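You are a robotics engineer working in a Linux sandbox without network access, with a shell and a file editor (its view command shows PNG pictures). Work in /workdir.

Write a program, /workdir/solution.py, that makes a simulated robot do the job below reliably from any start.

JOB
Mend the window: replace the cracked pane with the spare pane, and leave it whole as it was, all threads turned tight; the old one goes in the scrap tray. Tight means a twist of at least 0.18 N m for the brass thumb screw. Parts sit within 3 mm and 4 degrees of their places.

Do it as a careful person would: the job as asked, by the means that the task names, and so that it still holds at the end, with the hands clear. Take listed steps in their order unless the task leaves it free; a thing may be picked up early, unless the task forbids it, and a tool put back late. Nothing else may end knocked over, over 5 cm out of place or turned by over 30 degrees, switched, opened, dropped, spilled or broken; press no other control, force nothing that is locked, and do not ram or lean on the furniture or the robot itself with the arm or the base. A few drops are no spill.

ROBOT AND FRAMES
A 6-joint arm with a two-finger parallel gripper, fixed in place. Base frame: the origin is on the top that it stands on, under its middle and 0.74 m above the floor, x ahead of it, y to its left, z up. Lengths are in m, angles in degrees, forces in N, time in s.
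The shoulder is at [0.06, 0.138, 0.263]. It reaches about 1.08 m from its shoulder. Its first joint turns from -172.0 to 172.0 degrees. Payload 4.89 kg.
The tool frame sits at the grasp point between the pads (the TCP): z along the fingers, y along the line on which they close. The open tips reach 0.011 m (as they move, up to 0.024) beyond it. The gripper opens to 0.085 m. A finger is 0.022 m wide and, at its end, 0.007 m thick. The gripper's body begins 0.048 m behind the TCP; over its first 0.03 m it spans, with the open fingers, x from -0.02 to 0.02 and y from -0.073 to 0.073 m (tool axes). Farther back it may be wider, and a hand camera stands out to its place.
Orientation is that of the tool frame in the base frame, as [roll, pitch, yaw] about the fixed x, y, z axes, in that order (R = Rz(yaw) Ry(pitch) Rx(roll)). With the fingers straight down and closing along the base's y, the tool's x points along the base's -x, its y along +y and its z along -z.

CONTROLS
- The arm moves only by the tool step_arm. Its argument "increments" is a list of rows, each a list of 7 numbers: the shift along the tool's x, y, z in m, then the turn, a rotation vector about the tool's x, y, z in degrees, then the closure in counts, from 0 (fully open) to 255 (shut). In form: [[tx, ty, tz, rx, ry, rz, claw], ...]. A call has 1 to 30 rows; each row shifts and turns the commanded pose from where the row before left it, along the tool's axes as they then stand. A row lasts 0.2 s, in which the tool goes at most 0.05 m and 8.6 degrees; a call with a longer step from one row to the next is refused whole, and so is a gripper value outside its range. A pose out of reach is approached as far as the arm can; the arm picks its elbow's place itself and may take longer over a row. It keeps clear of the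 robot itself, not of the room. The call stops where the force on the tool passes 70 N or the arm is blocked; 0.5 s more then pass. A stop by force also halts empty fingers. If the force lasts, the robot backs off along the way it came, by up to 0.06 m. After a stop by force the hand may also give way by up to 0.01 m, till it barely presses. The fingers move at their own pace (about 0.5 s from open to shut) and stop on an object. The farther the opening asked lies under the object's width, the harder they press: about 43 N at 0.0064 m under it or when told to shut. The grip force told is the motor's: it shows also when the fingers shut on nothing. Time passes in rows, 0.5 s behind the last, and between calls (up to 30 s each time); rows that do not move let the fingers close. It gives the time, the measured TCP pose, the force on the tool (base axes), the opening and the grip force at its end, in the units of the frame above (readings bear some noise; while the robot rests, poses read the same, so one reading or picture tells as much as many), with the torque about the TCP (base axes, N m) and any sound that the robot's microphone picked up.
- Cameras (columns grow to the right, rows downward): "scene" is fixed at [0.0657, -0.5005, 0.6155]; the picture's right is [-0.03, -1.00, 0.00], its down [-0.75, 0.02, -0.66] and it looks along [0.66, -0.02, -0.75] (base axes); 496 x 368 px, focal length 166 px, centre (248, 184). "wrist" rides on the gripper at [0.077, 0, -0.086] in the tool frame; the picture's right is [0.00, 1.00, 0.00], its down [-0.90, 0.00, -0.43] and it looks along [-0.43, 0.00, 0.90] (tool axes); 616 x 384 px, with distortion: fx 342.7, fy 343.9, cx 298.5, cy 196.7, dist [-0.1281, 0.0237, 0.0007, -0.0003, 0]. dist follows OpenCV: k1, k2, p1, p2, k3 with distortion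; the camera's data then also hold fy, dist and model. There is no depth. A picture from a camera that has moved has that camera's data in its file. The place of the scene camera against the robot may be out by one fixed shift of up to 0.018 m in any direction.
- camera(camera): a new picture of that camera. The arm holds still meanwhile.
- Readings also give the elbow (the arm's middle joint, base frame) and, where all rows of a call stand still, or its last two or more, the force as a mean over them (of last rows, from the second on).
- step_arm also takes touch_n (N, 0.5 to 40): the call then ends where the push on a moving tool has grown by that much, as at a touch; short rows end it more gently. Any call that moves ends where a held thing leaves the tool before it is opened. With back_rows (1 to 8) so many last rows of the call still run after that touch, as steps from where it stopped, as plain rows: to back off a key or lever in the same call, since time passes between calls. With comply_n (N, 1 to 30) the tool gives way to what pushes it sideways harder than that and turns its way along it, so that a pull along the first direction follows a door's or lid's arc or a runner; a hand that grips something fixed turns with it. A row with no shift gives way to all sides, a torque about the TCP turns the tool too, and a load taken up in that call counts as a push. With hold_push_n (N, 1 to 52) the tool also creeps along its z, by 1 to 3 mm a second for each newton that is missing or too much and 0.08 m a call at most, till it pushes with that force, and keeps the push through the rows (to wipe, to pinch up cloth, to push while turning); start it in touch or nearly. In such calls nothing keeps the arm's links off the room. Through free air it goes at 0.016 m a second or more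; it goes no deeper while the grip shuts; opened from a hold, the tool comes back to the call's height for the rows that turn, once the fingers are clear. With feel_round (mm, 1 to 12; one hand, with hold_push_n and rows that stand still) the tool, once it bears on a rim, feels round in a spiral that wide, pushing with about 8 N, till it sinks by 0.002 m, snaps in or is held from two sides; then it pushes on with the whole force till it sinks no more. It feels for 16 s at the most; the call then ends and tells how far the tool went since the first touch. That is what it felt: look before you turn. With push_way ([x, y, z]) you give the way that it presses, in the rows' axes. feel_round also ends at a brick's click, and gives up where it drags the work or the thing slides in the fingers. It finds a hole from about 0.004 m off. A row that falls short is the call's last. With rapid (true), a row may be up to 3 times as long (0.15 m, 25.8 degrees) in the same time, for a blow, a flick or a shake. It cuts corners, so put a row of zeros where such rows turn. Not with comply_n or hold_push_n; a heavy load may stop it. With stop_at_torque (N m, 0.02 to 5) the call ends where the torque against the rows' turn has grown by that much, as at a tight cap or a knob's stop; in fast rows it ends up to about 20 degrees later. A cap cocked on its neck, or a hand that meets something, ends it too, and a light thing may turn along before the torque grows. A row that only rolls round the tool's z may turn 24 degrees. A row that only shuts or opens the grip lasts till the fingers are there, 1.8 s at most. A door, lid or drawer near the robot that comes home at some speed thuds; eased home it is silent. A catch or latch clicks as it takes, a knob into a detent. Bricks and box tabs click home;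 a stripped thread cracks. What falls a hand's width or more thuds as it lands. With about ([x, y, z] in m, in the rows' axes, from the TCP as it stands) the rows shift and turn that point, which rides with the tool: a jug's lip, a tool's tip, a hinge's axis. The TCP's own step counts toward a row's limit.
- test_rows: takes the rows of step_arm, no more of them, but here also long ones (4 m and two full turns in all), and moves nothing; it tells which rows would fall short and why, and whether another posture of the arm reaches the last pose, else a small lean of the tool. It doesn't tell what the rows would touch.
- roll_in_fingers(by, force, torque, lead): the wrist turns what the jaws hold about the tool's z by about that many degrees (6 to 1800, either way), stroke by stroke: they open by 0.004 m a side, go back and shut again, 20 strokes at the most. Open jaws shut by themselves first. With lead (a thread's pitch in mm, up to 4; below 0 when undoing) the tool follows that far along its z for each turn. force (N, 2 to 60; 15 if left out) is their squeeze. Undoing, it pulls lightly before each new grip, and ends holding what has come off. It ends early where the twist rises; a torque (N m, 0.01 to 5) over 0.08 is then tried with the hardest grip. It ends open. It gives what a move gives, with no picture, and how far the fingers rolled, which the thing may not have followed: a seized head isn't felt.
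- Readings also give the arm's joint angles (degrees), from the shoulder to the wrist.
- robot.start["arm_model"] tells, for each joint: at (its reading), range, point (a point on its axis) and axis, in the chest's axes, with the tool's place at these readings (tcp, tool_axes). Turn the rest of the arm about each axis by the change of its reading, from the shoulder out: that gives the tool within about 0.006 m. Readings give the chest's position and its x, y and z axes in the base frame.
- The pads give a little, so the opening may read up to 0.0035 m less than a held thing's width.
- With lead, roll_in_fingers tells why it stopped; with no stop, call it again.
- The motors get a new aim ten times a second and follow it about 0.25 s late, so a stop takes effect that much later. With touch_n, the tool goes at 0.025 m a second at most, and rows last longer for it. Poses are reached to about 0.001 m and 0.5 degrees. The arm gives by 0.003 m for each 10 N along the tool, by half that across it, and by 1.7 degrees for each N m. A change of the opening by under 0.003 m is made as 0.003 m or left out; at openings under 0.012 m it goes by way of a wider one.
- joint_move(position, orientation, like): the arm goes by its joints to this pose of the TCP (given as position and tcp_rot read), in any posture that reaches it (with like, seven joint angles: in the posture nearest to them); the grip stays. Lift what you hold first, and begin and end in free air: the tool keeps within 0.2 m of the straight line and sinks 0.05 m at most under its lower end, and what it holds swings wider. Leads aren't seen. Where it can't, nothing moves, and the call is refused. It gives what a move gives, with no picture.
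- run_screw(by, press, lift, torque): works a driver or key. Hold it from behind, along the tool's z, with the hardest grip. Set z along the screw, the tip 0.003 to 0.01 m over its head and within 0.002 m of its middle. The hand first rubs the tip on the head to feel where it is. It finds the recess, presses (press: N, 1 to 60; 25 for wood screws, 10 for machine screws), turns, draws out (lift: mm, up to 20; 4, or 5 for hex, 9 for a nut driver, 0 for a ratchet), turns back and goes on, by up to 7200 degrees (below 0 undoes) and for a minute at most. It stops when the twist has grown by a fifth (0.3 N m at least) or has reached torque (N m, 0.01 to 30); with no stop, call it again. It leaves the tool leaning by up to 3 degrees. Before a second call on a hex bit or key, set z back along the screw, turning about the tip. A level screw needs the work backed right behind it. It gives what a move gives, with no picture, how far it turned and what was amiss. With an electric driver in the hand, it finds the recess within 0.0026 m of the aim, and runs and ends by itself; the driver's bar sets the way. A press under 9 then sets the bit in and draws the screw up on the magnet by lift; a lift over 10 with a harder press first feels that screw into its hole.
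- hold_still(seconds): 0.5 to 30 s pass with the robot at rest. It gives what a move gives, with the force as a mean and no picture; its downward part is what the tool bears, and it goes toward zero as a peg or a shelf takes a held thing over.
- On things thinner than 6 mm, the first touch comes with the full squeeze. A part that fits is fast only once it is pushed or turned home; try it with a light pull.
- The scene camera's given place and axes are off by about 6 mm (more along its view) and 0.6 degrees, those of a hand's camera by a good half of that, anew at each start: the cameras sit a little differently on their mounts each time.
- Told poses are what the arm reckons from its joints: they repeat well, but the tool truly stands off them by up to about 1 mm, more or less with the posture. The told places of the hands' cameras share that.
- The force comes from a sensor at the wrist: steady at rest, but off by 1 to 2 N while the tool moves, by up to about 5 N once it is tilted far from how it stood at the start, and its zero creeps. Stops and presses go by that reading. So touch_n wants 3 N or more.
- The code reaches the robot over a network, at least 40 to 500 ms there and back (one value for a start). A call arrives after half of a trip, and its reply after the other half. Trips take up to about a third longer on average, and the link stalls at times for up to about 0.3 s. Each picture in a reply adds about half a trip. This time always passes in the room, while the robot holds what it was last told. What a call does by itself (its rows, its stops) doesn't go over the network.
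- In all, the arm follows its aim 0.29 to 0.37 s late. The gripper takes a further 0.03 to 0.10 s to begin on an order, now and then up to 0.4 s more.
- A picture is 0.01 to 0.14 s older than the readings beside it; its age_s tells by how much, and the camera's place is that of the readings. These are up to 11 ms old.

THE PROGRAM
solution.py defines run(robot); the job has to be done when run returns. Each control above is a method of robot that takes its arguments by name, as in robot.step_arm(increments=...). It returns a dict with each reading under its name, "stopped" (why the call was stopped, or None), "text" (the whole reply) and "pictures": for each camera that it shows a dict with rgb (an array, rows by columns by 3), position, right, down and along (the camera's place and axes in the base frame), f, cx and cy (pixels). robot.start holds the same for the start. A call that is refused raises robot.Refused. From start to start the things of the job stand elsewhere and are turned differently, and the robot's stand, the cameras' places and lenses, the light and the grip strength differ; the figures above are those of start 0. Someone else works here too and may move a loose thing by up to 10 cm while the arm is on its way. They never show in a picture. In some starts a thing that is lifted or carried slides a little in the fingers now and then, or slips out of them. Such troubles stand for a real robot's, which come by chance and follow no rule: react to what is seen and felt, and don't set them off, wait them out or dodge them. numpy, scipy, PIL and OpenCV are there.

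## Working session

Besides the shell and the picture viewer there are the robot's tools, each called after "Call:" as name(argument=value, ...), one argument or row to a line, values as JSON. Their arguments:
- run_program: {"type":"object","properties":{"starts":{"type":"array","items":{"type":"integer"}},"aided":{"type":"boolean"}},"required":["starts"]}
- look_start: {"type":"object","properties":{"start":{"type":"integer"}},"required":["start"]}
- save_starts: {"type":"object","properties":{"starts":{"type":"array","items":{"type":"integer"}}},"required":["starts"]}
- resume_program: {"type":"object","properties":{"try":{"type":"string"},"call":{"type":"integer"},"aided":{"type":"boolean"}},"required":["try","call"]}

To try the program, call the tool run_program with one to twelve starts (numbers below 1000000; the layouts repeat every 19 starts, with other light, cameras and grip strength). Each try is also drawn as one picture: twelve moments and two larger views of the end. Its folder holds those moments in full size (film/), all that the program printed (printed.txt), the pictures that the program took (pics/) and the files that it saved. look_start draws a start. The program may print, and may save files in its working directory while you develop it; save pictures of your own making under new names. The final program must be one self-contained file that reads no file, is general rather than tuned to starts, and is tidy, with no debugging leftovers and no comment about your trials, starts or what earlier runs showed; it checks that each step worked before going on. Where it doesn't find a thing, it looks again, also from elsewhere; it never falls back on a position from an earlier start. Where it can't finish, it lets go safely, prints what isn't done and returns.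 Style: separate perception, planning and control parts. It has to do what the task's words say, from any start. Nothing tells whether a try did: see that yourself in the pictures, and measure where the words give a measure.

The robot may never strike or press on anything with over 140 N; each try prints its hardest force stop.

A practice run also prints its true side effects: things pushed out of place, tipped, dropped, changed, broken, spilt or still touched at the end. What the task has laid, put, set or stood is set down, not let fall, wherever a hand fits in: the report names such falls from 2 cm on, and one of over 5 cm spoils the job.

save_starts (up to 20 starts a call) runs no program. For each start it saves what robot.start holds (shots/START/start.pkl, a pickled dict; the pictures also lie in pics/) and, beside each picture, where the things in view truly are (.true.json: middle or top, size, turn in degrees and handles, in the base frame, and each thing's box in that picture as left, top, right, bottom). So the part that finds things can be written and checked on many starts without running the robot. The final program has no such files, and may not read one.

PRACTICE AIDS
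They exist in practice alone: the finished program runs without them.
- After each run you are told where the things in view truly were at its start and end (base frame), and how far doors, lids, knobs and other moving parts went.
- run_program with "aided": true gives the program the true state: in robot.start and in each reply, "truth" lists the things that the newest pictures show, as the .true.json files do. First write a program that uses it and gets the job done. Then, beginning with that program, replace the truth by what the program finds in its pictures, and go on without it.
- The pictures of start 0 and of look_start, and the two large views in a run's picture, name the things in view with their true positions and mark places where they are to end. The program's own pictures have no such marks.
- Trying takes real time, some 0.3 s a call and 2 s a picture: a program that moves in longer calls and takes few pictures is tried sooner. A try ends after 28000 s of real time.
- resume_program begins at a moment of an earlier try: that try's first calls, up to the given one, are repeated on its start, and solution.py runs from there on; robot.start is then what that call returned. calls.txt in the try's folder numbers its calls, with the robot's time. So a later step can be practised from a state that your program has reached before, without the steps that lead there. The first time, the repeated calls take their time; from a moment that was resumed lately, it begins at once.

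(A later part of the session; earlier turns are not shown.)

```bash
cd /workdir && wc dev/sol.py && cat dev/sol.py | sed -n 1,520p
```

```text
 1076  5407 47422 dev/sol.py
"""Mend the window: swap the cracked pane for the spare and screw the head rail down again.

Both thumb screws are undone and stay standing in the head rail, which is set aside with them.
The cracked pane is drawn out and laid in the scrap tray, the spare is felt into the grooves,
the rail goes back and the screws are turned tight.

Lengths are in m, angles in degrees and forces in N; places are in the base frame.
"""
import itertools
from collections import namedtuple
from contextlib import suppress

import cv2
import numpy as np
from scipy import ndimage
from scipy.optimize import least_squares
from scipy.spatial import ConvexHull
from scipy.spatial.transform import Rotation

# ---------------------------------------------------------------- the parts' measures

PANE_WIDTH, PANE_THICKNESS, PANE_HEIGHT = 0.110, 0.004, 0.128
PANE_OFFSET, SCREW_OFFSET = 0.060, 0.129     # from the middle of the sash
SILL, STILE_TOP = 0.0395, 0.162              # what a pane and the rail rest on
PANE_TOP = SILL + PANE_HEIGHT
RAIL_LENGTH, RAIL_WIDTH, RAIL_HEIGHT = 0.286, 0.028, 0.030
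HEAD_RADIUS, HEAD_THICKNESS = 0.014, 0.009
HEAD_MIDDLE, HEAD_CROWN = 0.045, 0.051       # of a tight screw, over the rail's underside
THREAD_LENGTH, THREAD_PITCH = 0.006, 0.001
HOLDER_FLOOR, HOLDER_TOP = 0.0125, 0.040
TRAY_LENGTH, TRAY_WIDTH, TRAY_HEIGHT = 0.200, 0.170, 0.035
TRAY_WALL, TRAY_FLOOR = 0.003, 0.004
TIGHT, WELL_TIGHT = 0.18, 0.30               # N m


class Unfinished(Exception):
    """A step could not be done."""


class Slipped(Unfinished):
    """What the fingers held has left them."""


class OutOfReach(Unfinished):
    """The arm fell short of a pose."""


# ---------------------------------------------------------------- geometry

UP = np.array([0.0, 0.0, 1.0])


def wrap(angle, period=360):
    return (angle + period / 2) % period - period / 2


def level(heading):
    return np.array([np.cos(np.radians(heading)), np.sin(np.radians(heading)), 0.0])


def bearing(vector):
    return np.degrees(np.arctan2(vector[1], vector[0]))


def turn(axis, angle):
    return Rotation.from_rotvec(np.radians(angle) * np.asarray(axis, float)).as_matrix()


def turn_between(first, second):
    """The rotation vector from one orientation to another, in the first one's axes."""
    return Rotation.from_matrix(first.T @ second).as_rotvec(degrees=True)


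def at(point, height):
    return np.array([point[0], point[1], height], float)


def grid(xs, ys, zs):
    return np.stack(np.meshgrid(xs, ys, zs, indexing="ij"), -1).squeeze()


def box(length, width, bottom, top):
    return grid([-length / 2, length / 2], [-width / 2, width / 2], [bottom, top]).reshape(-1, 3)


class Place(namedtuple("Place", "centre yaw")):
    """Where a thing stands: the point of the bench under its middle and its long side's heading."""

    def put(self, points):
        """Points given along, across and up from this place, in the base frame."""
        return self.centre + np.asarray(points, float) @ turn(UP, self.yaw).T

    def local(self, points):
        return (points - self.centre) @ turn(UP, self.yaw)

    def near(self, other, distance, angle):
        return (np.linalg.norm(self.centre - other.centre) < distance
                and abs(wrap(self.yaw - other.yaw, 180)) < angle)

    def midway(self, other):
        return Place((self.centre + other.centre) / 2, self.yaw + wrap(other.yaw - self.yaw, 180) / 2)


def place_between(first, second):
    return Place(at((first + second) / 2, 0), bearing(first - second))


# ---------------------------------------------------------------- perception

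HEAD_BODY = np.array([at(HEAD_RADIUS * level(angle), side * HEAD_THICKNESS / 2)
                      for angle in range(0, 360, 10) for side in (-1, 1)])
SPARE_BODY = box(PANE_WIDTH, PANE_THICKNESS, HOLDER_TOP, HOLDER_FLOOR + PANE_HEIGHT)
TRAY_BODY = box(TRAY_LENGTH, TRAY_WIDTH, 0, TRAY_HEIGHT)
RAIL_BODY = box(RAIL_LENGTH, RAIL_WIDTH, 0, RAIL_HEIGHT)
SASH_BODY = box(RAIL_LENGTH, 2 * RAIL_WIDTH, 0, STILE_TOP + RAIL_HEIGHT)
SIGHT = 1.2     # things farther from the robot are no part of the job


class Blob:
    """A patch of one colour in a picture; its rim is the part of its outline that is not dented."""

    def __init__(self, outline):
        self.area = cv2.contourArea(outline)
        self.hull = cv2.convexHull(outline)
        self.rim = outline[beyond(self.hull[:, 0], outline) > -2]
        moments = cv2.moments(self.hull)
        self.middle = np.array([moments["m10"], moments["m01"]]) / moments["m00"]


def beyond(corners, pixels):
    """How far the pixels lie outside the convex hull of the corners."""
    sides = ConvexHull(corners, qhull_options="QJ").equations
    return (pixels @ sides[:, :2].T + sides[:, 2]).max(axis=1)


def blobs(cue, least_area):
    """The patches where the cue is positive, traced to a third of a pixel."""
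    mask = (cv2.resize(cue, None, fx=3, fy=3) > 0).astype(np.uint8)
    outlines = [(line[::1 + len(line) // 150, 0].astype(np.float32) - 1) / 3
                for line in cv2.findContours(mask, cv2.RETR_EXTERNAL, cv2.CHAIN_APPROX_NONE)[0]]
    return [Blob(outline) for outline in outlines if cv2.contourArea(outline) > least_area]


class View:
    """A picture freed of distortion, with its tints measured against that of the bench's wood."""

    def __init__(self, picture, mount=(0.0,) * 6, wood=None):
        rgb = np.asarray(picture["rgb"], np.float32)
        lens = np.array([[picture["f"], 0, picture["cx"]],
                         [0, picture.get("fy", picture["f"]), picture["cy"]], [0, 0, 1.0]])
        self.lens = lens + [[0, 0, 50], [0, 0, 30], [0, 0, 0]]
        maps = cv2.initUndistortRectifyMap(lens, np.array(picture.get("dist", [0] * 5), float), None,
                                           self.lens, (rgb.shape[1] + 100, rgb.shape[0] + 60), cv2.CV_32F)
        rgb = cv2.GaussianBlur(cv2.remap(rgb, *maps, cv2.INTER_LINEAR), (0, 0), 0.6)
        r, g, b = cv2.split(np.log(rgb + 6))
        brown = (g > 3.7) & (r - g > 0.1) & (r - g < 0.5)
        self.wood = wood or (np.median((r - g)[brown]), np.median((g - b)[brown]))
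        self.red, self.yellow, self.light = r - g - self.wood[0], g - b - self.wood[1], g
        self.told_eye = np.array(picture["position"])
        self.told_axes = np.column_stack([picture[axis] for axis in ("right", "down", "along")])
        self.remount(mount)

    def remount(self, mount):
        """Correct the camera's told pose by a shift and a turn (radians) in its own axes."""
        self.eye = self.told_eye + self.told_axes @ mount[:3]
        self.axes = self.told_axes @ Rotation.from_rotvec(mount[3:]).as_matrix()
        return self

    def project(self, points):
        ahead = (points - self.eye) @ self.axes @ self.lens.T
        return ahead[..., :2] / np.maximum(ahead[..., 2:], 1e-3)

    def point_at(self, pixel, height):
        ray = self.axes @ np.linalg.solve(self.lens, [*pixel, 1.0])
        return self.eye + ray * (height - self.eye[2]) / min(ray[2], -1e-3)

    def sample(self, image, points):
        rows_and_columns = np.moveaxis(self.project(points), -1, 0)[::-1]
        return ndimage.map_coordinates(image.astype(float), rows_and_columns, order=1)

    def misfit(self, body, blob):
        return beyond(self.project(body), blob.rim)

    def overlap(self, body, blob):
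        """The share that a body's silhouette and a blob have in common."""
        hull = cv2.convexHull(self.project(body).astype(np.float32))
        common = cv2.intersectConvexConvex(hull, blob.hull)[0]
        return min(common, blob.area) / (cv2.contourArea(hull) + cv2.contourArea(blob.hull) - common)


def find_heads(view, height):
    """The brass heads that may be at that height, as (likeness, middle, blob)."""
    brass = np.minimum(view.yellow - 0.33, view.light - 3.0)
    disc = cv2.getStructuringElement(cv2.MORPH_ELLIPSE, (25, 25))
    glint = np.minimum(cv2.morphologyEx(brass, cv2.MORPH_CLOSE, disc), view.light - 5.0)
    heads = []
    for blob in blobs(np.maximum(brass, glint), 6):
        middle = view.point_at(blob.middle, height)
        if np.linalg.norm(middle) < SIGHT and view.overlap(middle + HEAD_BODY, blob) > 0.4:
            fit = least_squares(lambda xy: view.misfit(at(xy, height) + HEAD_BODY, blob), middle[:2],
                                loss="soft_l1", x_scale=0.001)
            middle = at(fit.x, height)
            heads.append((view.overlap(middle + HEAD_BODY, blob), middle, blob))
    return heads


def find_rail(view, head_height):
    """The head rail's place: two brass heads the right way apart, with a pale bar between them."""
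    found = []
    for (like_a, a, _), (like_b, b, _) in itertools.combinations(find_heads(view, head_height), 2):
        place = place_between(a, b)
        bar = place.put(grid(np.linspace(-0.1, 0.1, 21), 0, head_height - HEAD_MIDDLE + 0.9 * RAIL_HEIGHT))
        pale = view.sample(view.red < -0.08, bar).mean()
        spacing = abs(np.linalg.norm(a - b) / (2 * SCREW_OFFSET) - 1)
        if spacing < 0.12 and pale > 0.6:
            found.append((like_a + like_b + pale - 3 * spacing, place))
    return best(found)


def find_loose_rail(view):
    """The rail with its screws undone, on the bench or on the sash."""
    head = HEAD_MIDDLE + THREAD_LENGTH
    return find_rail(view, head) or find_rail(view, STILE_TOP + head)


def best(scored):
    return max(scored, key=lambda pair: pair[0], default=(0, None))[1]


def match_body(view, body, patches, likeness):
    """The place at which a body standing on the bench best explains one of the patches."""
    found = []
    for blob in patches:
        centre = at(view.point_at(blob.middle, body[:, 2].mean()), 0)
        if np.linalg.norm(centre) > SIGHT:
            continue
        rough, yaw = max((view.overlap(Place(centre, yaw).put(body), blob), yaw) for yaw in range(0, 180, 6))
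        if rough > 0.4:
            fit = least_squares(lambda x: view.misfit(Place(at(x, 0), x[2]).put(body), blob),
                                [*centre[:2], yaw], loss="soft_l1", x_scale=[0.001, 0.001, 1], max_nfev=40)
            place = Place(at(fit.x, 0), fit.x[2])
            found.append((view.overlap(place.put(body), blob), place))
    return best([pair for pair in found if pair[0] > likeness])


def find_tray(view):
    red = np.minimum(view.red - 0.3, view.red - view.yellow - 0.2)
    bridged = cv2.morphologyEx(red, cv2.MORPH_CLOSE, np.ones((1, 25)))      # across a pane in the hand
    return match_body(view, TRAY_BODY, blobs(bridged, 200), 0.88)


def find_spare(view, known):
    """A standing pane: a grey-green patch with wood round most of it that is none of the known bodies."""
    green = np.minimum.reduce([view.yellow - view.red - 0.05, view.yellow + 0.19, view.light - 3.5])
    green = cv2.dilate(cv2.GaussianBlur(green, (0, 0), 1.5), np.ones((9, 9)))
    patches = []
    for blob in blobs(np.minimum(-view.red - 0.12, green), 150):
        on_wood = ndimage.map_coordinates(view.red, blob.rim.T[::-1], order=1) > -0.16
        if on_wood.mean() > 0.6 and all(beyond(view.project(body), blob.middle[None]) > 0 for body in known):
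            patches.append(blob)
    return match_body(view, SPARE_BODY, patches, 0.83)


def calibrate(views, sash):
    """The wrist camera's true mount and the sash's exact place, from the heads seen from many sides."""
    height = STILE_TOP + HEAD_MIDDLE
    screws = sash.put(grid([SCREW_OFFSET, -SCREW_OFFSET], 0, height))
    seen = [(view, index, blob) for view in views for likeness, middle, blob in find_heads(view, height)
            for index in (0, 1) if likeness > 0.7 and np.linalg.norm(middle - screws[index]) < 0.03]
    if min(sum(index == screw for _, index, _ in seen) for screw in (0, 1)) < 3:
        return None

    def misfit(x):
        outlines = [view.remount(x[:6]).misfit(at(x[6 + 2 * index:], height) + HEAD_BODY, blob)
                    for view, index, blob in seen]
        return np.concatenate(outlines + [x[:3] / 0.003, x[3:6] / 0.006])

    fit = least_squares(misfit, [0] * 6 + [*screws[:, :2].ravel()], loss="soft_l1", x_scale=0.001)
    first, second = fit.x[6:8], fit.x[8:10]
    if np.median(abs(fit.fun)) > 1.0 or abs(np.linalg.norm(first - second) - 2 * SCREW_OFFSET) > 0.003:
        return None
    return fit.x[:6], place_between(first, second)


def opening(sash, side):
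    """Points all over the glass on that side of the sash."""
    return sash.put(grid(side * PANE_OFFSET + np.linspace(-0.04, 0.04, 81), 0, np.linspace(0.065, 0.145, 81)))


def crack_strength(view, sash, side):
    """How strongly thin, dark, slanting lines show in a pane."""
    light = ndimage.gaussian_filter(view.sample(view.light, opening(sash, side)), 0.7)
    dark = np.minimum(*(cv2.morphologyEx(light, cv2.MORPH_BLACKHAT, np.ones(shape))
                        for shape in ((7, 1), (1, 9))))
    return np.sort(dark.ravel())[-400:].mean()


def pane_lies_in(view, tray):
    floor = tray.put(grid(np.linspace(-0.09, 0.09, 30), np.linspace(-0.075, 0.075, 25), TRAY_FLOOR))
    return view.sample((view.red < 0.2) & (view.light > 3.5), floor).mean() > 0.3


def bare_wood(views, points):
    """Which points of the bench some view shows as bare wood."""
    return np.any([view.sample((abs(view.red) < 0.1) & (abs(view.yellow) < 0.1) & (view.light > 3.5), points) > 0.5
                   for view in views], axis=0)


def foot_offset(view, foot, heading):
    """How the foot of a pane held over bare wood lies off its expected place, along its length."""
    steps = np.arange(-0.02, 0.015, 0.0002)
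    points = foot + grid(PANE_WIDTH / 2 + steps, np.linspace(-0.004, 0.004, 41), 0) @ turn(UP, heading).T
    glass = ndimage.uniform_filter(-view.sample(view.red, points), (3, 13)).max(axis=1) > 0.13
    end = np.argmax(np.cumsum(glass - 0.5))
    return steps[end] * level(heading) if 10 < end < len(steps) - 10 else None


class Eyes:
    """The two cameras; the wrist camera's views are kept."""

    def __init__(self, robot):
        self.robot, self.mount, self.wood, self.views = robot, np.zeros(6), None, []

    def scene(self):
        return View(self.robot.camera(camera="scene")["pictures"]["scene"])

    def wrist(self):
        self.views.append(View(self.robot.camera(camera="wrist")["pictures"]["wrist"], self.mount, self.wood))
        return self.views[-1]

    def adopt(self, mount):
        self.mount, self.wood = mount, tuple(np.median([view.wood for view in self.views], axis=0))
        for view in self.views:
            view.remount(mount)


# ---------------------------------------------------------------- planning

FIRST_AXIS = np.array([0.06, 0.0, 0.0])
SIDESTEP = 0.135                    # of the tool from the plane in which the arm swings
WRIST_LENGTH, WRIST_REACH = 0.242, 0.915
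LOOKING_REACH = (0.27, 0.83)
WRIST_TWIST = 160                   # the last joint is used this far either way
CRUISE = 0.34                       # the hand, even with a pane in it, clears the sash at this height
CARRY = 0.22                        # the height at which a part's foot is carried

# How a part is handled: its width in the fingers, the TCP's height over its foot, the push that is a touch.
Part = namedtuple("Part", "width grip touch")
RAIL, OLD_PANE, SPARE = Part(RAIL_WIDTH, 0.025, 7), Part(PANE_THICKNESS, 0.121, 3), Part(PANE_THICKNESS, 0.112, 3)

# Where a part sits: its place, the height that it rests on, the height from which it is guided down.
Seat = namedtuple("Seat", "place floor mouth")


def on_bench(place):
    return Seat(place, 0.0, 0.022)


def on_sash(place):
    return Seat(place, STILE_TOP, PANE_TOP)


def hand(heading, pitch=0.0, lean=0.0):
    """The orientation with the fingers down and the camera's side of the hand toward the heading."""
    return turn(UP, heading) @ np.diag([1.0, -1.0, -1.0]) @ turn([0, 1, 0], pitch) @ turn([1, 0, 0], lean)


def to_polar(point):
    """The first joint's angle, the arm's stretch and the height that put the tool at a point."""
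    arm = at(point - FIRST_AXIS, 0)
    stretch = np.sqrt(max(arm @ arm - SIDESTEP ** 2, 0.0))
    return np.array([wrap(bearing(arm) - bearing([stretch, SIDESTEP])), stretch, point[2]])


def from_polar(swing, stretch, height):
    return FIRST_AXIS + turn(UP, swing) @ [stretch, SIDESTEP, height]


def twist_for(point, heading):
    return wrap(to_polar(point)[0] + 180 - heading)


def heading_for(point, twist):
    return to_polar(point)[0] + 180 - twist


def easy_heading(point, yaw):
    """Of the two headings along a line, the one that twists the wrist less."""
    return heading_for(point, wrap(twist_for(point, yaw), 180))


def viewpoint(spot, heading, height, back=0.0, pitch=0.0):
    """A pose within reach from which the wrist camera looks at a spot from the heading's side."""
    swing, stretch, _ = to_polar(spot + back * level(heading))
    point = from_polar(swing, np.clip(stretch, *LOOKING_REACH), height)
    twist = np.clip(twist_for(point, heading), -WRIST_TWIST, WRIST_TWIST)
    return point, hand(heading_for(point, twist), pitch)


def sweep_viewpoints(spot):
    """High poses over a spot and to both sides of it."""
    for swing, twist in itertools.product((0, 20, -20), (0, 90, -90)):
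        point = from_polar(np.clip(to_polar(spot)[0] + swing, -165, 165), 0.55, 0.48)
        yield viewpoint(point, heading_for(point, twist), point[2])


def calibration_viewpoints(sash):
    """Poses that show both heads from afar and each of them from near by, from several sides."""
    across = easy_heading(sash.centre, sash.yaw + 90)
    yield viewpoint(sash.centre, across + 180, 0.45, 0.03)
    yield viewpoint(sash.centre, across, 0.36, 0.02)
    for side in (1, -1):
        screw = sash.put([side * SCREW_OFFSET, 0, 0])
        for twist in (-120, 0, 120):
            yield viewpoint(screw, heading_for(screw, side * twist), 0.27)


def survey_viewpoints(sash):
    """Poses from which the bench round the sash is seen piece by piece."""
    for along, side in ((0.27, 1), (0.27, -1), (0, -1), (0, 1), (-0.27, 1), (-0.27, -1)):
        yield viewpoint(sash.put([along, 0, 0]), sash.yaw + 90 * side, 0.38, 0.06)
    for side in (-1, 1):
        yield viewpoint(sash.put([0.2 * side, 0, 0]), sash.yaw + 90 + 90 * side, 0.42)


def swing_path(start, goal, step):
    """Poses on an arc round the first joint, easing in and out; the wrist never passes its stop."""
    first, last = to_polar(start[0]), to_polar(goal[0])
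    wrist_first = turn_between(hand(first[0] + 180), start[1])
    wrist_last = turn_between(hand(last[0] + 180), goal[1])

    def pose(share):
        polar = first + share * (last - first)
        return from_polar(*polar), hand(polar[0] + 180) @ turn(wrist_first + share * (wrist_last - wrist_first), 1)

    coarse = [pose(share) for share in np.linspace(0, 1, 11)]
    rows = 10 * max(max(np.linalg.norm(b[0] - a[0]) / step, np.linalg.norm(turn_between(a[1], b[1])) / 8)
                    for a, b in zip(coarse, coarse[1:]))
    phases = np.linspace(0, np.pi, 2 + int(rows * np.pi / 2))[1:]
    return [pose((1 - np.cos(phase)) / 2) for phase in phases]


def straight_path(start, goal, step):
    shift, spin = goal[0] - start[0], turn_between(start[1], goal[1])
    rows = 1 + int(max(np.linalg.norm(shift) / step, np.linalg.norm(spin) / 8))
    return [(start[0] + shift * row / rows, start[1] @ turn(spin, row / rows)) for row in range(1, rows + 1)]


def parking_places(views, sash, spare):
    """Bare stretches of bench beside the sash where the rail may stand, the roomiest and nearest first."""
    found = []
    for along, across in itertools.product((0, 0.04, -0.04), (0.14, -0.14, 0.19, -0.19)):
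        place = Place(sash.put([along, across, 0]), sash.yaw)
        needed = place.put(grid(np.linspace(-0.165, 0.165, 34), np.linspace(-0.05, 0.05, 11), 0))
        around = place.put(grid(np.linspace(-0.25, 0.25, 26), np.sign(across) * np.linspace(0, 0.15, 9), 0))
        from_spare = np.linalg.norm(needed - spare.centre, axis=-1).min()
        if from_spare > 0.06 and bare_wood(views, needed).mean() > 0.98:
            room = bare_wood(views, around).mean() + min(from_spare, 0.2)
            found.append((room - 3 * (abs(along) + abs(across)), place))
    return [place for _, place in sorted(found, key=lambda pair: -pair[0])]


def grip_orientations(point, yaw):
    """The ways to hold a long part from above, the plainest first."""
    easy = easy_heading(point, yaw)
    return [hand(heading, pitch) for heading in (easy, easy + 180) for pitch in (0, -8, 8, -15, 15)
            if abs(twist_for(point, heading)) < WRIST_TWIST]


def lined_up(rot, place):
    """The heading that lines a held part up with a place, turning it the short way if the wrist allows."""
    heading = bearing(rot[:, 0]) + wrap(place.yaw - bearing(rot[:, 0]), 180)
    return heading if abs(twist_for(place.centre, heading)) < WRIST_TWIST else heading + 180


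def fingertip(gap):
    """How far the fingertips reach beyond the TCP at an opening."""
    return 0.024 - 0.057 * (1 - np.sqrt(1 - (gap / 0.114 - 0.11) ** 2))


def plan_laying(tray, foot, pitch):
    """How to lay a pane flat: the pose that stands it, leaning, at the tray's far wall, and the poses
    and openings with which the lower finger then lets its top down and draws out from under it."""
    inward = level(tray.yaw) * np.sign(level(tray.yaw) @ (FIRST_AXIS - tray.centre))
    wall = at(tray.centre - inward * (TRAY_LENGTH / 2 - TRAY_WALL), TRAY_FLOOR)
    heading = easy_heading(tray.centre, tray.yaw + 90)
    side = np.sign(hand(heading)[:, 1] @ inward)
    for lean in range(15, 36):
        rot = hand(heading, pitch, side * lean)
        stand = wall + 0.009 * inward - rot @ foot
        if to_polar(stand - WRIST_LENGTH * rot[:, 2])[1] < WRIST_REACH:
            break
    poses, gaps = [], []
    for share in np.linspace(0, 1, 16)[1:]:
        slope = np.radians(70 - 66 * share)
        tip = wall + np.interp(share, [0, 0.5, 1], [0.098, 0.110, 0.117]) * (np.cos(slope) * inward + np.sin(slope) * UP)
        gaps.append(min(0.06, 0.012 + 0.12 * share))
        poses.append((tip - rot @ [0, side * gaps[-1] / 2, fingertip(gaps[-1])], rot))
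    poses += [(poses[-1][0] + 0.002 * row * inward, rot) for row in range(1, 13)]
    return (stand, rot), poses, gaps + gaps[-1:] * 12


class SlotSearch:
    """Where a slot most likely lies off its expected place, given where a part would not go in."""

    def __init__(self):
        steps = np.linspace(-0.004, 0.004, 41)
        self.offsets = grid(steps, steps, 0)
        self.odds = (1 + (np.linalg.norm(self.offsets, axis=-1) / 0.0012) ** 2) ** -2

    def aim(self):
        return self.offsets.reshape(-1, 3)[ndimage.uniform_filter(self.odds, 5).argmax()]

    def rule_out(self, offset):
        distance = np.linalg.norm(self.offsets - at(offset, 0), axis=-1)
        self.odds *= 1 - 0.9 * np.exp(-(distance / 0.0006) ** 4)


# ---------------------------------------------------------------- control
```

```bash
cd /workdir && cat dev/log.py dev/st.py dev/mk.sh dev/inhand.py dev/tr.py; ls runs | tail -30
```

```text
# ---- development logging ----
import pickle as _pk, sys as _sys, traceback as _tb
class _Logged:
    def __init__(s, robot):
        s._r = robot; s.start = robot.start; s.Refused = robot.Refused; s.log = []; s.truth = robot.start.get('truth', []); s.n = 0
        s._add('start', {}, robot.start, 'start')
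    def _add(s, name, k, d, who):
        e = {a: b for a, b in d.items() if a not in ('pictures', 'arm_model')}
        e.update(n=s.n, call=name, who=who, args={a: (b if a != 'increments' else len(b)) for a, b in k.items()})
        if d.get('pictures'):
            e['pictures'] = {c: {**p, 'rgb': cv2.imencode('.png', np.ascontiguousarray(p['rgb']))[1]} for c, p in d['pictures'].items()}
        s.log.append(e); s.n += 1
    def __getattr__(s, name):
        f = getattr(s._r, name)
        def g(**k):
            d = f(**k); s.truth = d.get('truth', s.truth)
            who = '>'.join(x.name for x in _tb.extract_stack()[:-1] if x.filename == g.__code__.co_filename and x.name != 'run')
            s._add(name, k, d, who)
            return d
        return g
_run = run
def run(robot):
    r = _Logged(robot)
    try:
        _run(r)
    finally:
        _pk.dump(r.log, open('log.pkl', 'wb'))
import pickle,sys,numpy as np,re
for f in sys.argv[1:]:
    L=pickle.load(open(f+'/log.pkl','rb'))
    cnt=lambda *k,a=None: sum(all(x in e['who'] for x in k) and (a is None or a in e['args']) for e in L)
    pics=lambda k: sum(k in e['who'] and e['call']=='camera' for e in L)
    tw=[e['ft_torque'][2] for e in L if e['who'].endswith('tighten_screw>screw') and 'stop_at_torque' not in e['args']]
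    print('==',f,'grip',max(e.get('gripper_force',0) for e in L),'dabs pane',cnt('try_spare','feel_into',a='touch_n'),'rail',cnt('try_rail_on','feel_into',a='touch_n'),'slides',cnt('push_pane_home',a='touch_n'),'out',cnt('try_old_pane','slide',a='touch_n'),'undo',cnt('undo_screw>screw'),'start',cnt('start_screw>screw'),'seek',pics('seek'),'meas',pics('measure'),'maxF %.0f'%max(np.linalg.norm(e.get('force',0)) for e in L),'tw',tw)
    for e in L:
        if 'position' not in e: continue
        ex=[l for l in e['text'].split('\n') if not l.startswith(('clock','position','tcp_rot','force','ft_torque','finger_gap','gripper_force','joint','elbow','chest','mean f','hardest','stops so')) and 'as much as was asked' not in l and 'by the amount asked' not in l]
        if ex and e['n']: print('  ',e['n'],e['who'],ex)
cd /workdir; cat dev/sol.py dev/log.py > solution.py; python3 -c "import solution"
import pickle,sys,numpy as np,glob
from scipy.spatial.transform import Rotation as Rot
for f in sys.argv[1:]:
    L=pickle.load(open(f+'/log.pkl','rb')); print('==',f); prev={}; pw={}
    for e in L:
        if 'position' in e: last=e
        else: continue
        R=Rot.from_euler('xyz',e['tcp_rot'],degrees=True).as_matrix(); p=np.array(e['position'])
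        ex=[l for l in e['text'].split('\n') if not l.startswith(('clock','position','tcp_rot','force','ft_torque','finger_gap','gripper_force','joint','elbow','chest','mean f','hardest','stops so')) and 'as much as was asked' not in l and 'by the amount asked' not in l]
        if ex: print('  ',e['n'],ex)
        for t in e.get('truth',[]):
            n=t['name']; c=np.array(t.get('centre',t.get('top')))
            if 'screw' in n and 'block' not in n: continue
            loc=R.T@(c-p)
            if e['gripper_force']>8 and e['finger_gap']>0.002 and abs(loc[1])<0.006 and abs(loc[0])<0.04 and abs(loc[2])<0.1 and 'holder' not in n:
                if n not in prev or np.abs(loc-prev[n]).max()>0.0013:
                    (n in prev) and print('  ',e['n'],e['clock'],n,'was',np.round(prev[n]*1000,1),'inhand',np.round(loc*1000,1),'tilt',t.get('tilt'),'z',p[2],t['foot_top_z'],'grip',e['gripper_force']); prev[n]=loc
                pw.pop(n,None)
            else:
                if n in prev and n!='cracked pane' and np.abs(loc-prev[n]).max()>0.003: print('  ',e['n'],'LEFT',n,c,t['yaw'],t.get('tilt'),'tcp',p)
                prev.pop(n,None)
                if n in pw and np.abs(c-pw[n]).max()>0.0025 and n!='cracked pane': print('  ',e['n'],e['clock'],'MOVED',n,pw[n],c,t['yaw'],t.get('tilt'),'tcp',p)
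                pw[n]=c
import pickle,sys,numpy as np
np.set_printoptions(precision=1,suppress=True,linewidth=220)
L=pickle.load(open(sys.argv[1]+'/log.pkl','rb'))
for e in L:
    if all(k in e['who']+str(e['args']) for k in sys.argv[2:]) and 'position' in e:
        print(e['n'],'>'.join(x for x in e['who'].split('>')[-4:] if x not in('follow','persist','line'))[-26:],np.array(e['position'])*1e3,np.array([e['tcp_rot'][0]%360-180,*e['tcp_rot'][1:]]),'j7',e['joint angles'][-1],e['force'],e['ft_torque'],'g',e['gripper_force'],'STOP' if e['stopped'] else '')
011_start14
011_start3
011_start4
011_start5
011_start6
011_start7
011_start8
011_start9
012_start15
012_start16
012_start17
012_start18
012_start19
012_start20
012_start21
012_start25
012_start26
012_start28
012_start29
012_start31
013_start0
014_start0
014_start12
014_start2
014_start21
014_start26
014_start3
014_start6
014_start9
015_start9
```

```bash
cd /workdir && sed -n 520,1080p dev/sol.py
```

```text
FULL_GAP = 0.0852
GIVE_PER_NEWTON, GIVE_PER_NEWTON_METRE = 0.00015, 1.7


class Arm:
    """Moves the hand and keeps its latest readings."""

    def __init__(self, robot):
        self.robot, self.closure, self.held_gap = robot, 0, None
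        self.read(robot.start)
        self.tare()

    def read(self, reply):
        self.pos = np.array(reply["position"])
        self.rot = Rotation.from_euler("xyz", reply["tcp_rot"], degrees=True).as_matrix()
        self.wrench = np.array([*reply.get("mean force", reply["force"]), *reply["ft_torque"]])
        self.gap, self.twist = reply["finger_gap"], reply["joint angles"][-1]
        self.stopped, self.fell_short = reply["stopped"] or "", "out of reach" in reply["text"]

    def tare(self):
        self.zero = self.wrench

    @property
    def force(self):
        return (self.wrench - self.zero)[:3]

    @property
    def torque(self):
        return (self.wrench - self.zero)[3:]

    def point(self, offset):
        """Where a point that rides with the tool is now."""
        return self.pos + self.rot @ offset

    def row(self, shift=(0, 0, 0), spin=(0, 0, 0), gap=None):
        """One row for step_arm; an opening holds for the rows made after it too."""
        if gap is not None:
            self.closure = round(255 * (1 - gap / FULL_GAP))
        return [*map(float, shift), *map(float, spin), int(self.closure)]

    def rows_through(self, poses, gaps=None):
        return [self.row(a[1].T @ (b[0] - a[0]), turn_between(a[1], b[1]), gap)
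                for a, b, gap in zip([(self.pos, self.rot)] + poses, poses, gaps or itertools.repeat(None))]

    def run(self, rows, **stops):
        """Run the rows; False if they ended early."""
        for first in range(0, len(rows), 30):
            self.read(self.robot.step_arm(increments=rows[first:first + 30], **stops))
            if self.held_gap and (self.gap < 0.3 * self.held_gap or "left the tool" in self.stopped):
                self.held_gap = None
                raise Slipped("it slipped out of the fingers")
            if self.stopped or self.fell_short:
                return False
        return True

    def follow(self, poses, gaps=None, **stops):
        """Go through the poses; False at a stop that was asked for, an error at any other."""
        arrived = self.run(self.rows_through(poses, gaps), **stops)
        if self.stopped and not stops:
            raise Unfinished(f"the arm was held up: {self.stopped}")
        if self.fell_short:
            raise OutOfReach("the arm does not reach there")
        return arrived

    def reaches(self, point, rot):
        """Whether the hand can come down on a pose, with a little room to spare."""
        way = swing_path((self.pos, self.rot), (at(point, CRUISE), rot), 0.1)[::-6][::-1]
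        margin = [(point + 0.005 * (level(heading) - UP), rot) for heading in range(0, 360, 90)]
        return "fall short" not in self.robot.test_rows(increments=self.rows_through(way + margin))["text"]

    def line(self, point, rot=None, step=0.025, **stops):
        goal = (point, self.rot if rot is None else rot)
        return self.follow(straight_path((self.pos, self.rot), goal, step), **stops)

    def rise(self, height):
        if self.pos[2] < height - 0.005:
            swing, stretch, _ = to_polar(self.pos)
            goal = from_polar(swing, min(stretch, LOOKING_REACH[1]), height)
            self.follow(swing_path((self.pos, self.rot), (goal, self.rot), 0.03))

    def travel(self, point, rot):
        """Go to a pose through free air, gaining any height first."""
        self.rise(min(point[2], CRUISE))
        self.follow(swing_path((self.pos, self.rot), (point, rot), 0.03 if self.held_gap else 0.045))

    def come_over(self, point, rot, clearance):
        """Go above a pose without sinking, then straight down to that clearance over it."""
        self.travel(at(point, max(self.pos[2], point[2] + clearance)), rot)
        if self.pos[2] > point[2] + clearance + 0.005:
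            self.travel(point + clearance * UP, rot)

    def settle(self, point, rot, offset=(0, 0, 0), tries=3):
        """Bring a point that rides with the tool as exactly as may be to its place."""
        for _ in range(tries):
            self.line(point - rot @ offset, rot, step=0.015)
            if (np.linalg.norm((self.point(offset) - point)[:2]) < 0.0005
                    and abs(turn_between(self.rot, rot)[2]) < 0.3):
                break

    def reach_down(self, point, rot, gap, clearance):
        """Come down on a pose with the fingers that far apart; False if they meet something."""
        self.open(gap)
        self.come_over(point, rot, clearance)
        if not self.line(point, rot, step=0.005, touch_n=8):
            return False
        self.settle(point, rot)
        return True

    def open(self, gap):
        self.held_gap = None
        self.run([self.row(gap=min(gap, FULL_GAP))])

    def grip(self, width):
        """Shut the fingers; False if nothing of that width is between them."""
        self.tare()
        self.run([self.row(gap=0)] * 2)
        self.held_gap = self.gap if self.gap > 0.001 and abs(self.gap - width) < 0.004 else None
        return bool(self.held_gap)

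    def let_go(self):
        """Open gently and go up clear of everything."""
        self.open(self.gap + 0.006)
        self.open(self.gap + 0.025)
        with suppress(OutOfReach):
            self.rise(CRUISE)
        self.open(FULL_GAP)

    def give_way(self):
        """Yield to what pushes the hand sideways or twists it."""
        push = at(self.force, 0)
        if np.linalg.norm(push) > 2 or np.linalg.norm(self.torque) > 0.2:
            self.run([self.row(GIVE_PER_NEWTON * push @ self.rot, GIVE_PER_NEWTON_METRE * self.torque @ self.rot)])

    def slide(self, height, touch):
        """Move up or down along a guide, yielding sideways; False if the hand does not get that far."""
        stalls = 0
        for _ in range(20):
            before = self.pos[2]
            if abs(height - before) < 0.002 or stalls == 2:
                break
            self.line(self.pos + np.clip(height - before, -0.045, 0.045) * UP, step=0.004, touch_n=touch)
            self.give_way()
            stalls = stalls + 1 if abs(self.pos[2] - before) < 0.001 else 0
        return abs(height - self.pos[2]) < 0.002

    def held_from_both_sides(self):
        """Whether the part in the fingers meets a wall either way, as it does in a slot."""
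        pushes = []
        for shift in (0.0025, -0.005, 0.0025):
            self.run([self.row((0, shift / 3, 0))] * 3 + [self.row()] * 2)
            pushes.append(self.force @ self.rot[:, 1])
        return pushes[1] - pushes[0] > 8

    def comes_along(self):
        """Whether what the fingers grip follows a light pull."""
        before = self.pos[2]
        self.run([self.row((0, 0, -0.003))] + [self.row()] * 2)
        loose = self.force[2] > -3 and self.pos[2] - before > 0.0015
        self.run([self.row((0, 0, 0.003))])
        return loose

    def feel_height(self, top, yaw):
        """How far a surface lies above its expected place, felt with the shut fingertips."""
        point, rot = top + fingertip(0) * UP, hand(easy_heading(top, yaw))
        self.open(0)
        self.come_over(point, rot, 0.05)
        if self.line(point + 0.008 * UP, rot, step=0.005, touch_n=6):
            self.line(point - 0.008 * UP, rot, step=0.0015, touch_n=6)
        excess = self.pos[2] - point[2]
        self.rise(point[2] + 0.05)
        return excess


class Carrier:
    """Takes parts out of their seats and sets them down in others."""

    def __init__(self, arm):
        self.arm = arm
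        self.part = self.origin = None
        self.foot = self.pitch = None       # the middle of the part's lower edge in the tool frame; the hand's slant

    def take(self, part, seat):
        """Grip a part and draw it out of its seat; False, with the hand empty and clear, if that fails."""
        arm, point = self.arm, at(seat.place.centre, seat.floor + part.grip)
        rot = next((rot for rot in grip_orientations(point, seat.place.yaw) if arm.reaches(point, rot)), None)
        if rot is None:
            raise OutOfReach("the arm does not reach there")
        if arm.reach_down(point, rot, part.width + 0.03, 0.08) and arm.grip(part.width):
            self.part, self.origin = part, seat
            self.foot = (at(point, seat.floor) - arm.pos) @ arm.rot * [1, 0, 1]
            self.pitch = np.degrees(np.arcsin(arm.rot[2, 0]))
            if arm.slide(seat.mouth + part.grip + 0.015, touch=15):
                return True
            arm.slide(point[2], touch=8)
        arm.let_go()
        return False

    def orientation_for(self, seat):
        return hand(lined_up(self.arm.rot, seat.place), self.pitch)

    def feel_into(self, seat, foot, tries):
        """Dab the part's foot at the seat's mouth, here and there, until it sinks in."""
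        arm, search = self.arm, SlotSearch()
        mouth, rot = at(seat.place.centre, seat.mouth), self.orientation_for(seat)
        arm.rise(CARRY + self.part.grip)
        arm.come_over(mouth - rot @ foot, rot, 0.025)
        for _ in range(tries):
            arm.tare()
            arm.line(mouth + search.aim() - 0.009 * UP - rot @ foot, rot, step=0.0008, touch_n=self.part.touch)
            reached = arm.point(foot) - mouth
            # A rail that has slid down in the fingers is home before the hand has sunk that far.
            if reached[2] < -0.004 or (self.part is RAIL and arm.held_from_both_sides()):
                return True
            search.rule_out(reached)
            arm.line(arm.pos + 0.004 * UP)
            arm.settle(mouth + at(search.aim(), reached[2] + 0.004), rot, foot)
        return False

    def set_down(self, seat, foot=None, tries=15):
        """Lower the part into a seat and let go; where it was left, or None if it is still in the hand."""
        foot = self.foot if foot is None else foot
        if not self.feel_into(seat, foot, tries):
            return None
        self.arm.slide(seat.floor + self.part.grip - 0.005, touch=8)
        place = Place(at(self.arm.point(foot), 0), bearing(self.arm.rot[:, 0]))
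        self.arm.let_go()
        return place

    def lay_flat(self, tray):
        """Lay the held pane down in the tray; False, still holding it, if it does not get to the floor."""
        (stand, rot), poses, gaps = plan_laying(tray, self.foot, self.pitch)
        self.arm.travel(self.arm.pos, rot)
        self.arm.travel(stand + 0.07 * UP, rot)
        self.arm.line(stand - 0.005 * UP, rot, step=0.0025, touch_n=3.5)
        if self.arm.pos[2] > stand[2] + 0.025:
            return False
        self.arm.held_gap = None
        self.arm.follow(poses, gaps)
        self.arm.line(self.arm.pos + 0.08 * UP)
        self.arm.let_go()
        return True

    def withdraw(self):
        """Put back whatever is held and take the hand clear."""
        if self.arm.held_gap:
            with suppress(Slipped, OutOfReach):
                self.set_down(self.origin, tries=40)
        self.arm.let_go()


class Screw:
    """Turns one thumb screw between the fingers, stroke by stroke."""

    CLEAR, LIGHT, HARD = 2 * HEAD_RADIUS + 0.010, 2 * HEAD_RADIUS - 0.004, 0.0      # openings
    IN, OUT = 1, -1

    def __init__(self, arm, spot):
        self.arm, self.point = arm, at(spot, STILE_TOP + HEAD_MIDDLE + 0.015)

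    def stroke_start(self, way):
        return hand(heading_for(self.point, -way * WRIST_TWIST))

    def reach(self, way):
        if not self.arm.reach_down(self.point, self.stroke_start(way), self.CLEAR + 0.008, 0.045):
            raise Unfinished("something is in the way of a thumb screw")

    def leave(self):
        self.arm.open(self.CLEAR + 0.008)
        self.arm.rise(self.point[2] + 0.05)

    def wind_back(self, way):
        """Open round the head and twist the wrist to where a stroke that way begins."""
        arm = self.arm
        angle = -way * WRIST_TWIST - arm.twist
        count = 1 + int(abs(angle) / 23.9)
        arm.run([arm.row(gap=self.CLEAR)] + [arm.row(spin=(0, 0, angle / count))] * count)
        arm.line(self.point, self.stroke_start(way))
        arm.tare()

    def turn(self, angle, gap, rate=23.0, press=0.0, **stops):
        """Grip the head and turn it, following its thread; False if the turn was stopped."""
        arm, count = self.arm, int(np.ceil(abs(angle) / rate))
        grip = [arm.row(gap=gap)]
        rolls = [arm.row((0, 0, THREAD_PITCH * angle / 360 / count), (0, 0, angle / count))] * count
        if press:
            rolls = [arm.row((0, 0, press)), *rolls, arm.row((0, 0, -press))]
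        return arm.run(grip + rolls, **stops)

    def undo(self):
        """Turn the screw out of its thread and leave it standing in the rail."""
        self.reach(self.OUT)
        for stroke in range(16):
            self.wind_back(self.OUT)
            self.turn(-2 * WRIST_TWIST, self.LIGHT if stroke % 8 else self.HARD)
            if self.arm.comes_along():
                self.leave()
                return
        raise Unfinished("a thumb screw does not come out")

    def start(self):
        """Turn the loose screw until its thread has taken."""
        self.reach(self.IN)
        for stroke in range(6):
            self.wind_back(self.IN)
            self.turn(2 * WRIST_TWIST, self.LIGHT, press=0.001 + 0.0004 * stroke, stop_at_torque=0.25)
            if stroke and not self.arm.comes_along():
                self.leave()
                return
        raise Unfinished("a thumb screw's thread does not take")

    def run_down(self):
        for _ in range(8):
            self.wind_back(self.IN)
            if not self.turn(2 * WRIST_TWIST, self.LIGHT, stop_at_torque=0.25):
                break

    def pull_up(self):
        """Turn on slowly with the hardest grip; the twist that the screw then bears."""
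        self.wind_back(self.IN)
        twists = [0.0] * 3
        for _ in range(15):
            self.turn(20, self.HARD, rate=5)
            twists.append(self.arm.torque[2])
            if np.mean(twists[-3:]) > WELL_TIGHT:
                return np.mean(twists[-3:])
        return np.median(twists[-8:])

    def tighten(self):
        """Turn the started screw tight; False unless it bears the twist with its head down on the rail."""
        self.reach(self.IN)
        self.run_down()
        tight = any(self.pull_up() > 1.15 * TIGHT for _ in range(6))
        self.leave()
        return tight and self.arm.feel_height(at(self.point, STILE_TOP + HEAD_CROWN), 0) < 0.0025


# ---------------------------------------------------------------- the job

ATTEMPTS = 5


class Mending:
    """The steps of the job, each of which checks its result."""

    def __init__(self, robot):
        self.arm, self.eyes = Arm(robot), Eyes(robot)
        self.carrier = Carrier(self.arm)
        self.sash = self.rail = self.spare = self.tray = None       # places, as last known
        self.slot = None                                            # the cracked pane's seat
        self.screws, self.faults = [], []

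    def look(self, pose):
        with suppress(OutOfReach):
            self.arm.travel(*pose)
        return self.eyes.wrist()

    def seek(self, name, find, views=()):
        """Find a thing in the given views, else in new ones from all round the sash."""
        def fresh():
            yield self.eyes.scene()
            yield from map(self.look, survey_viewpoints(self.sash))
            yield self.eyes.scene()

        for place in map(find, itertools.chain(views, fresh())):
            if place:
                return place
        raise Unfinished(f"the {name} is nowhere to be seen")

    def measure(self, name, find, place, back, twice=True):
        """A loose thing's place as it is now, seen from close by; it is sought anew if it has gone."""
        earlier, misses = None, 0
        for count in range(8):
            heading = easy_heading(place.centre, place.yaw + 90) + 180 * ((count + twice) % 2)
            seen = find(self.look(viewpoint(place.centre, heading, CRUISE, back + 0.01 * (count // 2))))
            if seen and not twice:
                return seen
            if seen and earlier and seen.near(earlier, 0.005, 3):
                return seen.midway(earlier)
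            if seen:
                place, earlier, misses = seen, seen, 0
            elif misses:
                place, earlier, misses = self.seek(name, find), None, 0
            else:
                misses = 1
        raise Unfinished(f"the {name} could not be made out clearly")

    def measure_tray(self):
        self.tray = self.measure("scrap tray", find_tray, self.tray, 0.05, twice=False)
        return self.tray

    def measure_rail(self):
        """The rail's seat as it is now: on the sash or on the bench."""
        seen = self.measure("head rail", find_loose_rail, self.rail, 0.0)
        if not seen.near(self.rail, 0.002, 1.5):      # within that, loose heads tell less than is known already
            self.rail = seen
        return on_sash(self.rail) if self.rail.near(self.sash, 0.03, 20) else on_bench(self.rail)

    def find_spare(self, view):
        return find_spare(view, [self.sash.put(SASH_BODY), self.rail.put(RAIL_BODY)])

    def find_sash(self):
        """Find the window, and calibrate the wrist camera on its screw heads."""
        def views():
            scene = self.eyes.scene()
            yield scene
            tray = find_tray(scene)
            for pose in sweep_viewpoints(tray.centre if tray else scene.point_at(scene.lens[:2, 2], 0)):
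                yield self.look(pose)
                yield self.eyes.scene()

        for view in views():
            rough = find_rail(view, STILE_TOP + HEAD_MIDDLE)
            if rough:
                above = viewpoint(rough.centre, easy_heading(rough.centre, rough.yaw + 90), 0.42, 0.03)
                rough = find_rail(self.look(above), STILE_TOP + HEAD_MIDDLE)
            exact = rough and calibrate([self.look(pose) for pose in calibration_viewpoints(rough)], rough)
            if exact:
                self.eyes.adopt(exact[0])
                return exact[1]
        raise Unfinished("the window is nowhere to be seen")

    def find_cracked_side(self):
        strength = np.zeros(2)
        across = easy_heading(self.sash.centre, self.sash.yaw + 90)
        for back, heading in itertools.product((0.10, 0.07), (across, across + 180)):
            view = self.look(viewpoint(self.sash.centre, heading, 0.26, back, pitch=-15))
            strength += [crack_strength(view, self.sash, side) for side in (1, -1)]
            if strength.max() > 2 * strength.min():
                return (1, -1)[strength.argmax()]
        raise Unfinished("neither pane shows a clear crack")

    def find_foot(self):
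        """Hold the pane over the bare strip beside the sash and see where in the hand its foot is."""
        rot, foot = self.carrier.orientation_for(self.slot), self.carrier.foot
        side = np.sign(self.sash.local(self.rail.centre)[1])
        for across in (0.085 * side, -0.085 * side):
            view = self.look((self.slot.place.put([0, across, CARRY]) - rot @ foot, rot))
            offset = foot_offset(view, self.arm.point(foot), bearing(self.arm.rot[:, 0]))
            if offset is not None:
                return foot + offset @ self.arm.rot
        return foot

    def persist(self, attempt, failure):
        """Repeat an attempt, also after a slip, until it tells of success."""
        for _ in range(ATTEMPTS):
            with suppress(Slipped, OutOfReach):
                if attempt():
                    return
            self.carrier.withdraw()
        raise Unfinished(failure)

    def pane_excess(self):
        return self.arm.feel_height(at(self.slot.place.centre, PANE_TOP), self.sash.yaw)

    def survey(self):
        self.sash = self.rail = self.find_sash()
        self.screws = [Screw(self.arm, self.sash.put([side * SCREW_OFFSET, 0, 0])) for side in (-1, 1)]
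        middle = self.sash.put([self.find_cracked_side() * PANE_OFFSET, 0, 0])
        self.slot = Seat(Place(middle, self.sash.yaw), SILL, STILE_TOP)
        self.tray = self.seek("scrap tray", find_tray, self.eyes.views[::-1])
        self.spare = self.seek("spare pane", self.find_spare, self.eyes.views[::-1])

    def undo_screws(self):
        for screw in self.screws:
            screw.undo()
        self.arm.open(FULL_GAP)

    def remove_rail(self):
        def attempt():
            seat = self.measure_rail()
            if seat.floor < STILE_TOP:
                return True
            for place in parking_places(self.eyes.views, self.sash, self.spare):
                if self.arm.reaches(at(place.centre, RAIL.grip), hand(easy_heading(self.sash.centre, place.yaw))):
                    break
            else:
                raise Unfinished("there is no room to set the rail down")
            if not self.carrier.take(RAIL, seat):
                self.undo_screws()
                return False
            parked = self.carrier.set_down(on_bench(place), tries=2)
            self.rail = parked or self.rail
            return parked

        self.persist(attempt, "the rail does not come off")

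    def scrap_old_pane(self):
        def attempt():
            if self.carrier.take(OLD_PANE, self.slot):
                return any(self.carrier.lay_flat(self.measure_tray()) for _ in range(3))
            return self.pane_excess() < -0.005      # it has slipped away, and its slot is free

        self.persist(attempt, "the cracked pane is still in the sash")
        tray = self.measure_tray()
        if not pane_lies_in(self.eyes.views[-1], tray):
            self.faults.append("the cracked pane does not lie in the scrap tray")

    def fit_spare(self):
        def attempt():
            self.spare = self.measure("spare pane", self.find_spare, self.spare, 0.0)
            if not self.carrier.take(SPARE, Seat(self.spare, HOLDER_FLOOR, HOLDER_TOP)):
                return False
            try:
                return any(self.carrier.set_down(self.slot, self.find_foot()) for _ in range(3))
            except Slipped:
                self.arm.let_go()
                return self.pane_excess() > -0.005      # it may have slipped into the grooves

        self.persist(attempt, "the spare pane does not go into the grooves")
        if not any(abs(self.pane_excess()) < 0.003 for _ in range(3)):
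            raise Unfinished("the spare pane does not sit on the sill")

    def refit_rail(self):
        def attempt():
            if not (self.carrier.take(RAIL, self.measure_rail()) and self.carrier.set_down(on_sash(self.sash))):
                return False
            self.rail = self.sash
            ends = self.sash.put(grid([0.08, -0.08], 0, STILE_TOP + RAIL_HEIGHT))
            return all(abs(self.arm.feel_height(end, self.sash.yaw)) < 0.0025 for end in ends)

        self.persist(attempt, "the rail does not sit on the sash")

    def fasten_screws(self):
        for screw in self.screws:
            screw.start()
        for screw in self.screws[::-1]:
            if not screw.tighten():
                screw.undo()
                screw.start()
                if not screw.tighten():
                    self.faults.append("a thumb screw is not tight on the rail")


def run(robot):
    job = Mending(robot)
    steps = [("find the window, the spare pane and the tray", job.survey),
             ("undo the thumb screws", job.undo_screws),
             ("take the head rail off", job.remove_rail),
             ("lay the cracked pane in the scrap tray", job.scrap_old_pane),
             ("fit the spare pane", job.fit_spare),
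             ("put the head rail back", job.refit_rail),
             ("tighten the thumb screws", job.fasten_screws)]
    for index, (_, step) in enumerate(steps):
        try:
            step()
        except (Unfinished, robot.Refused) as trouble:
            job.faults.append(f"{'; '.join(name for name, _ in steps[index:])} ({trouble})")
            break
    try:
        job.carrier.withdraw()
    except (Unfinished, robot.Refused) as trouble:
        job.faults.append(f"take the hand clear ({trouble})")
    for fault in job.faults:
        print("Not done:", fault)
    if not job.faults:
        print("The window is mended.")
```

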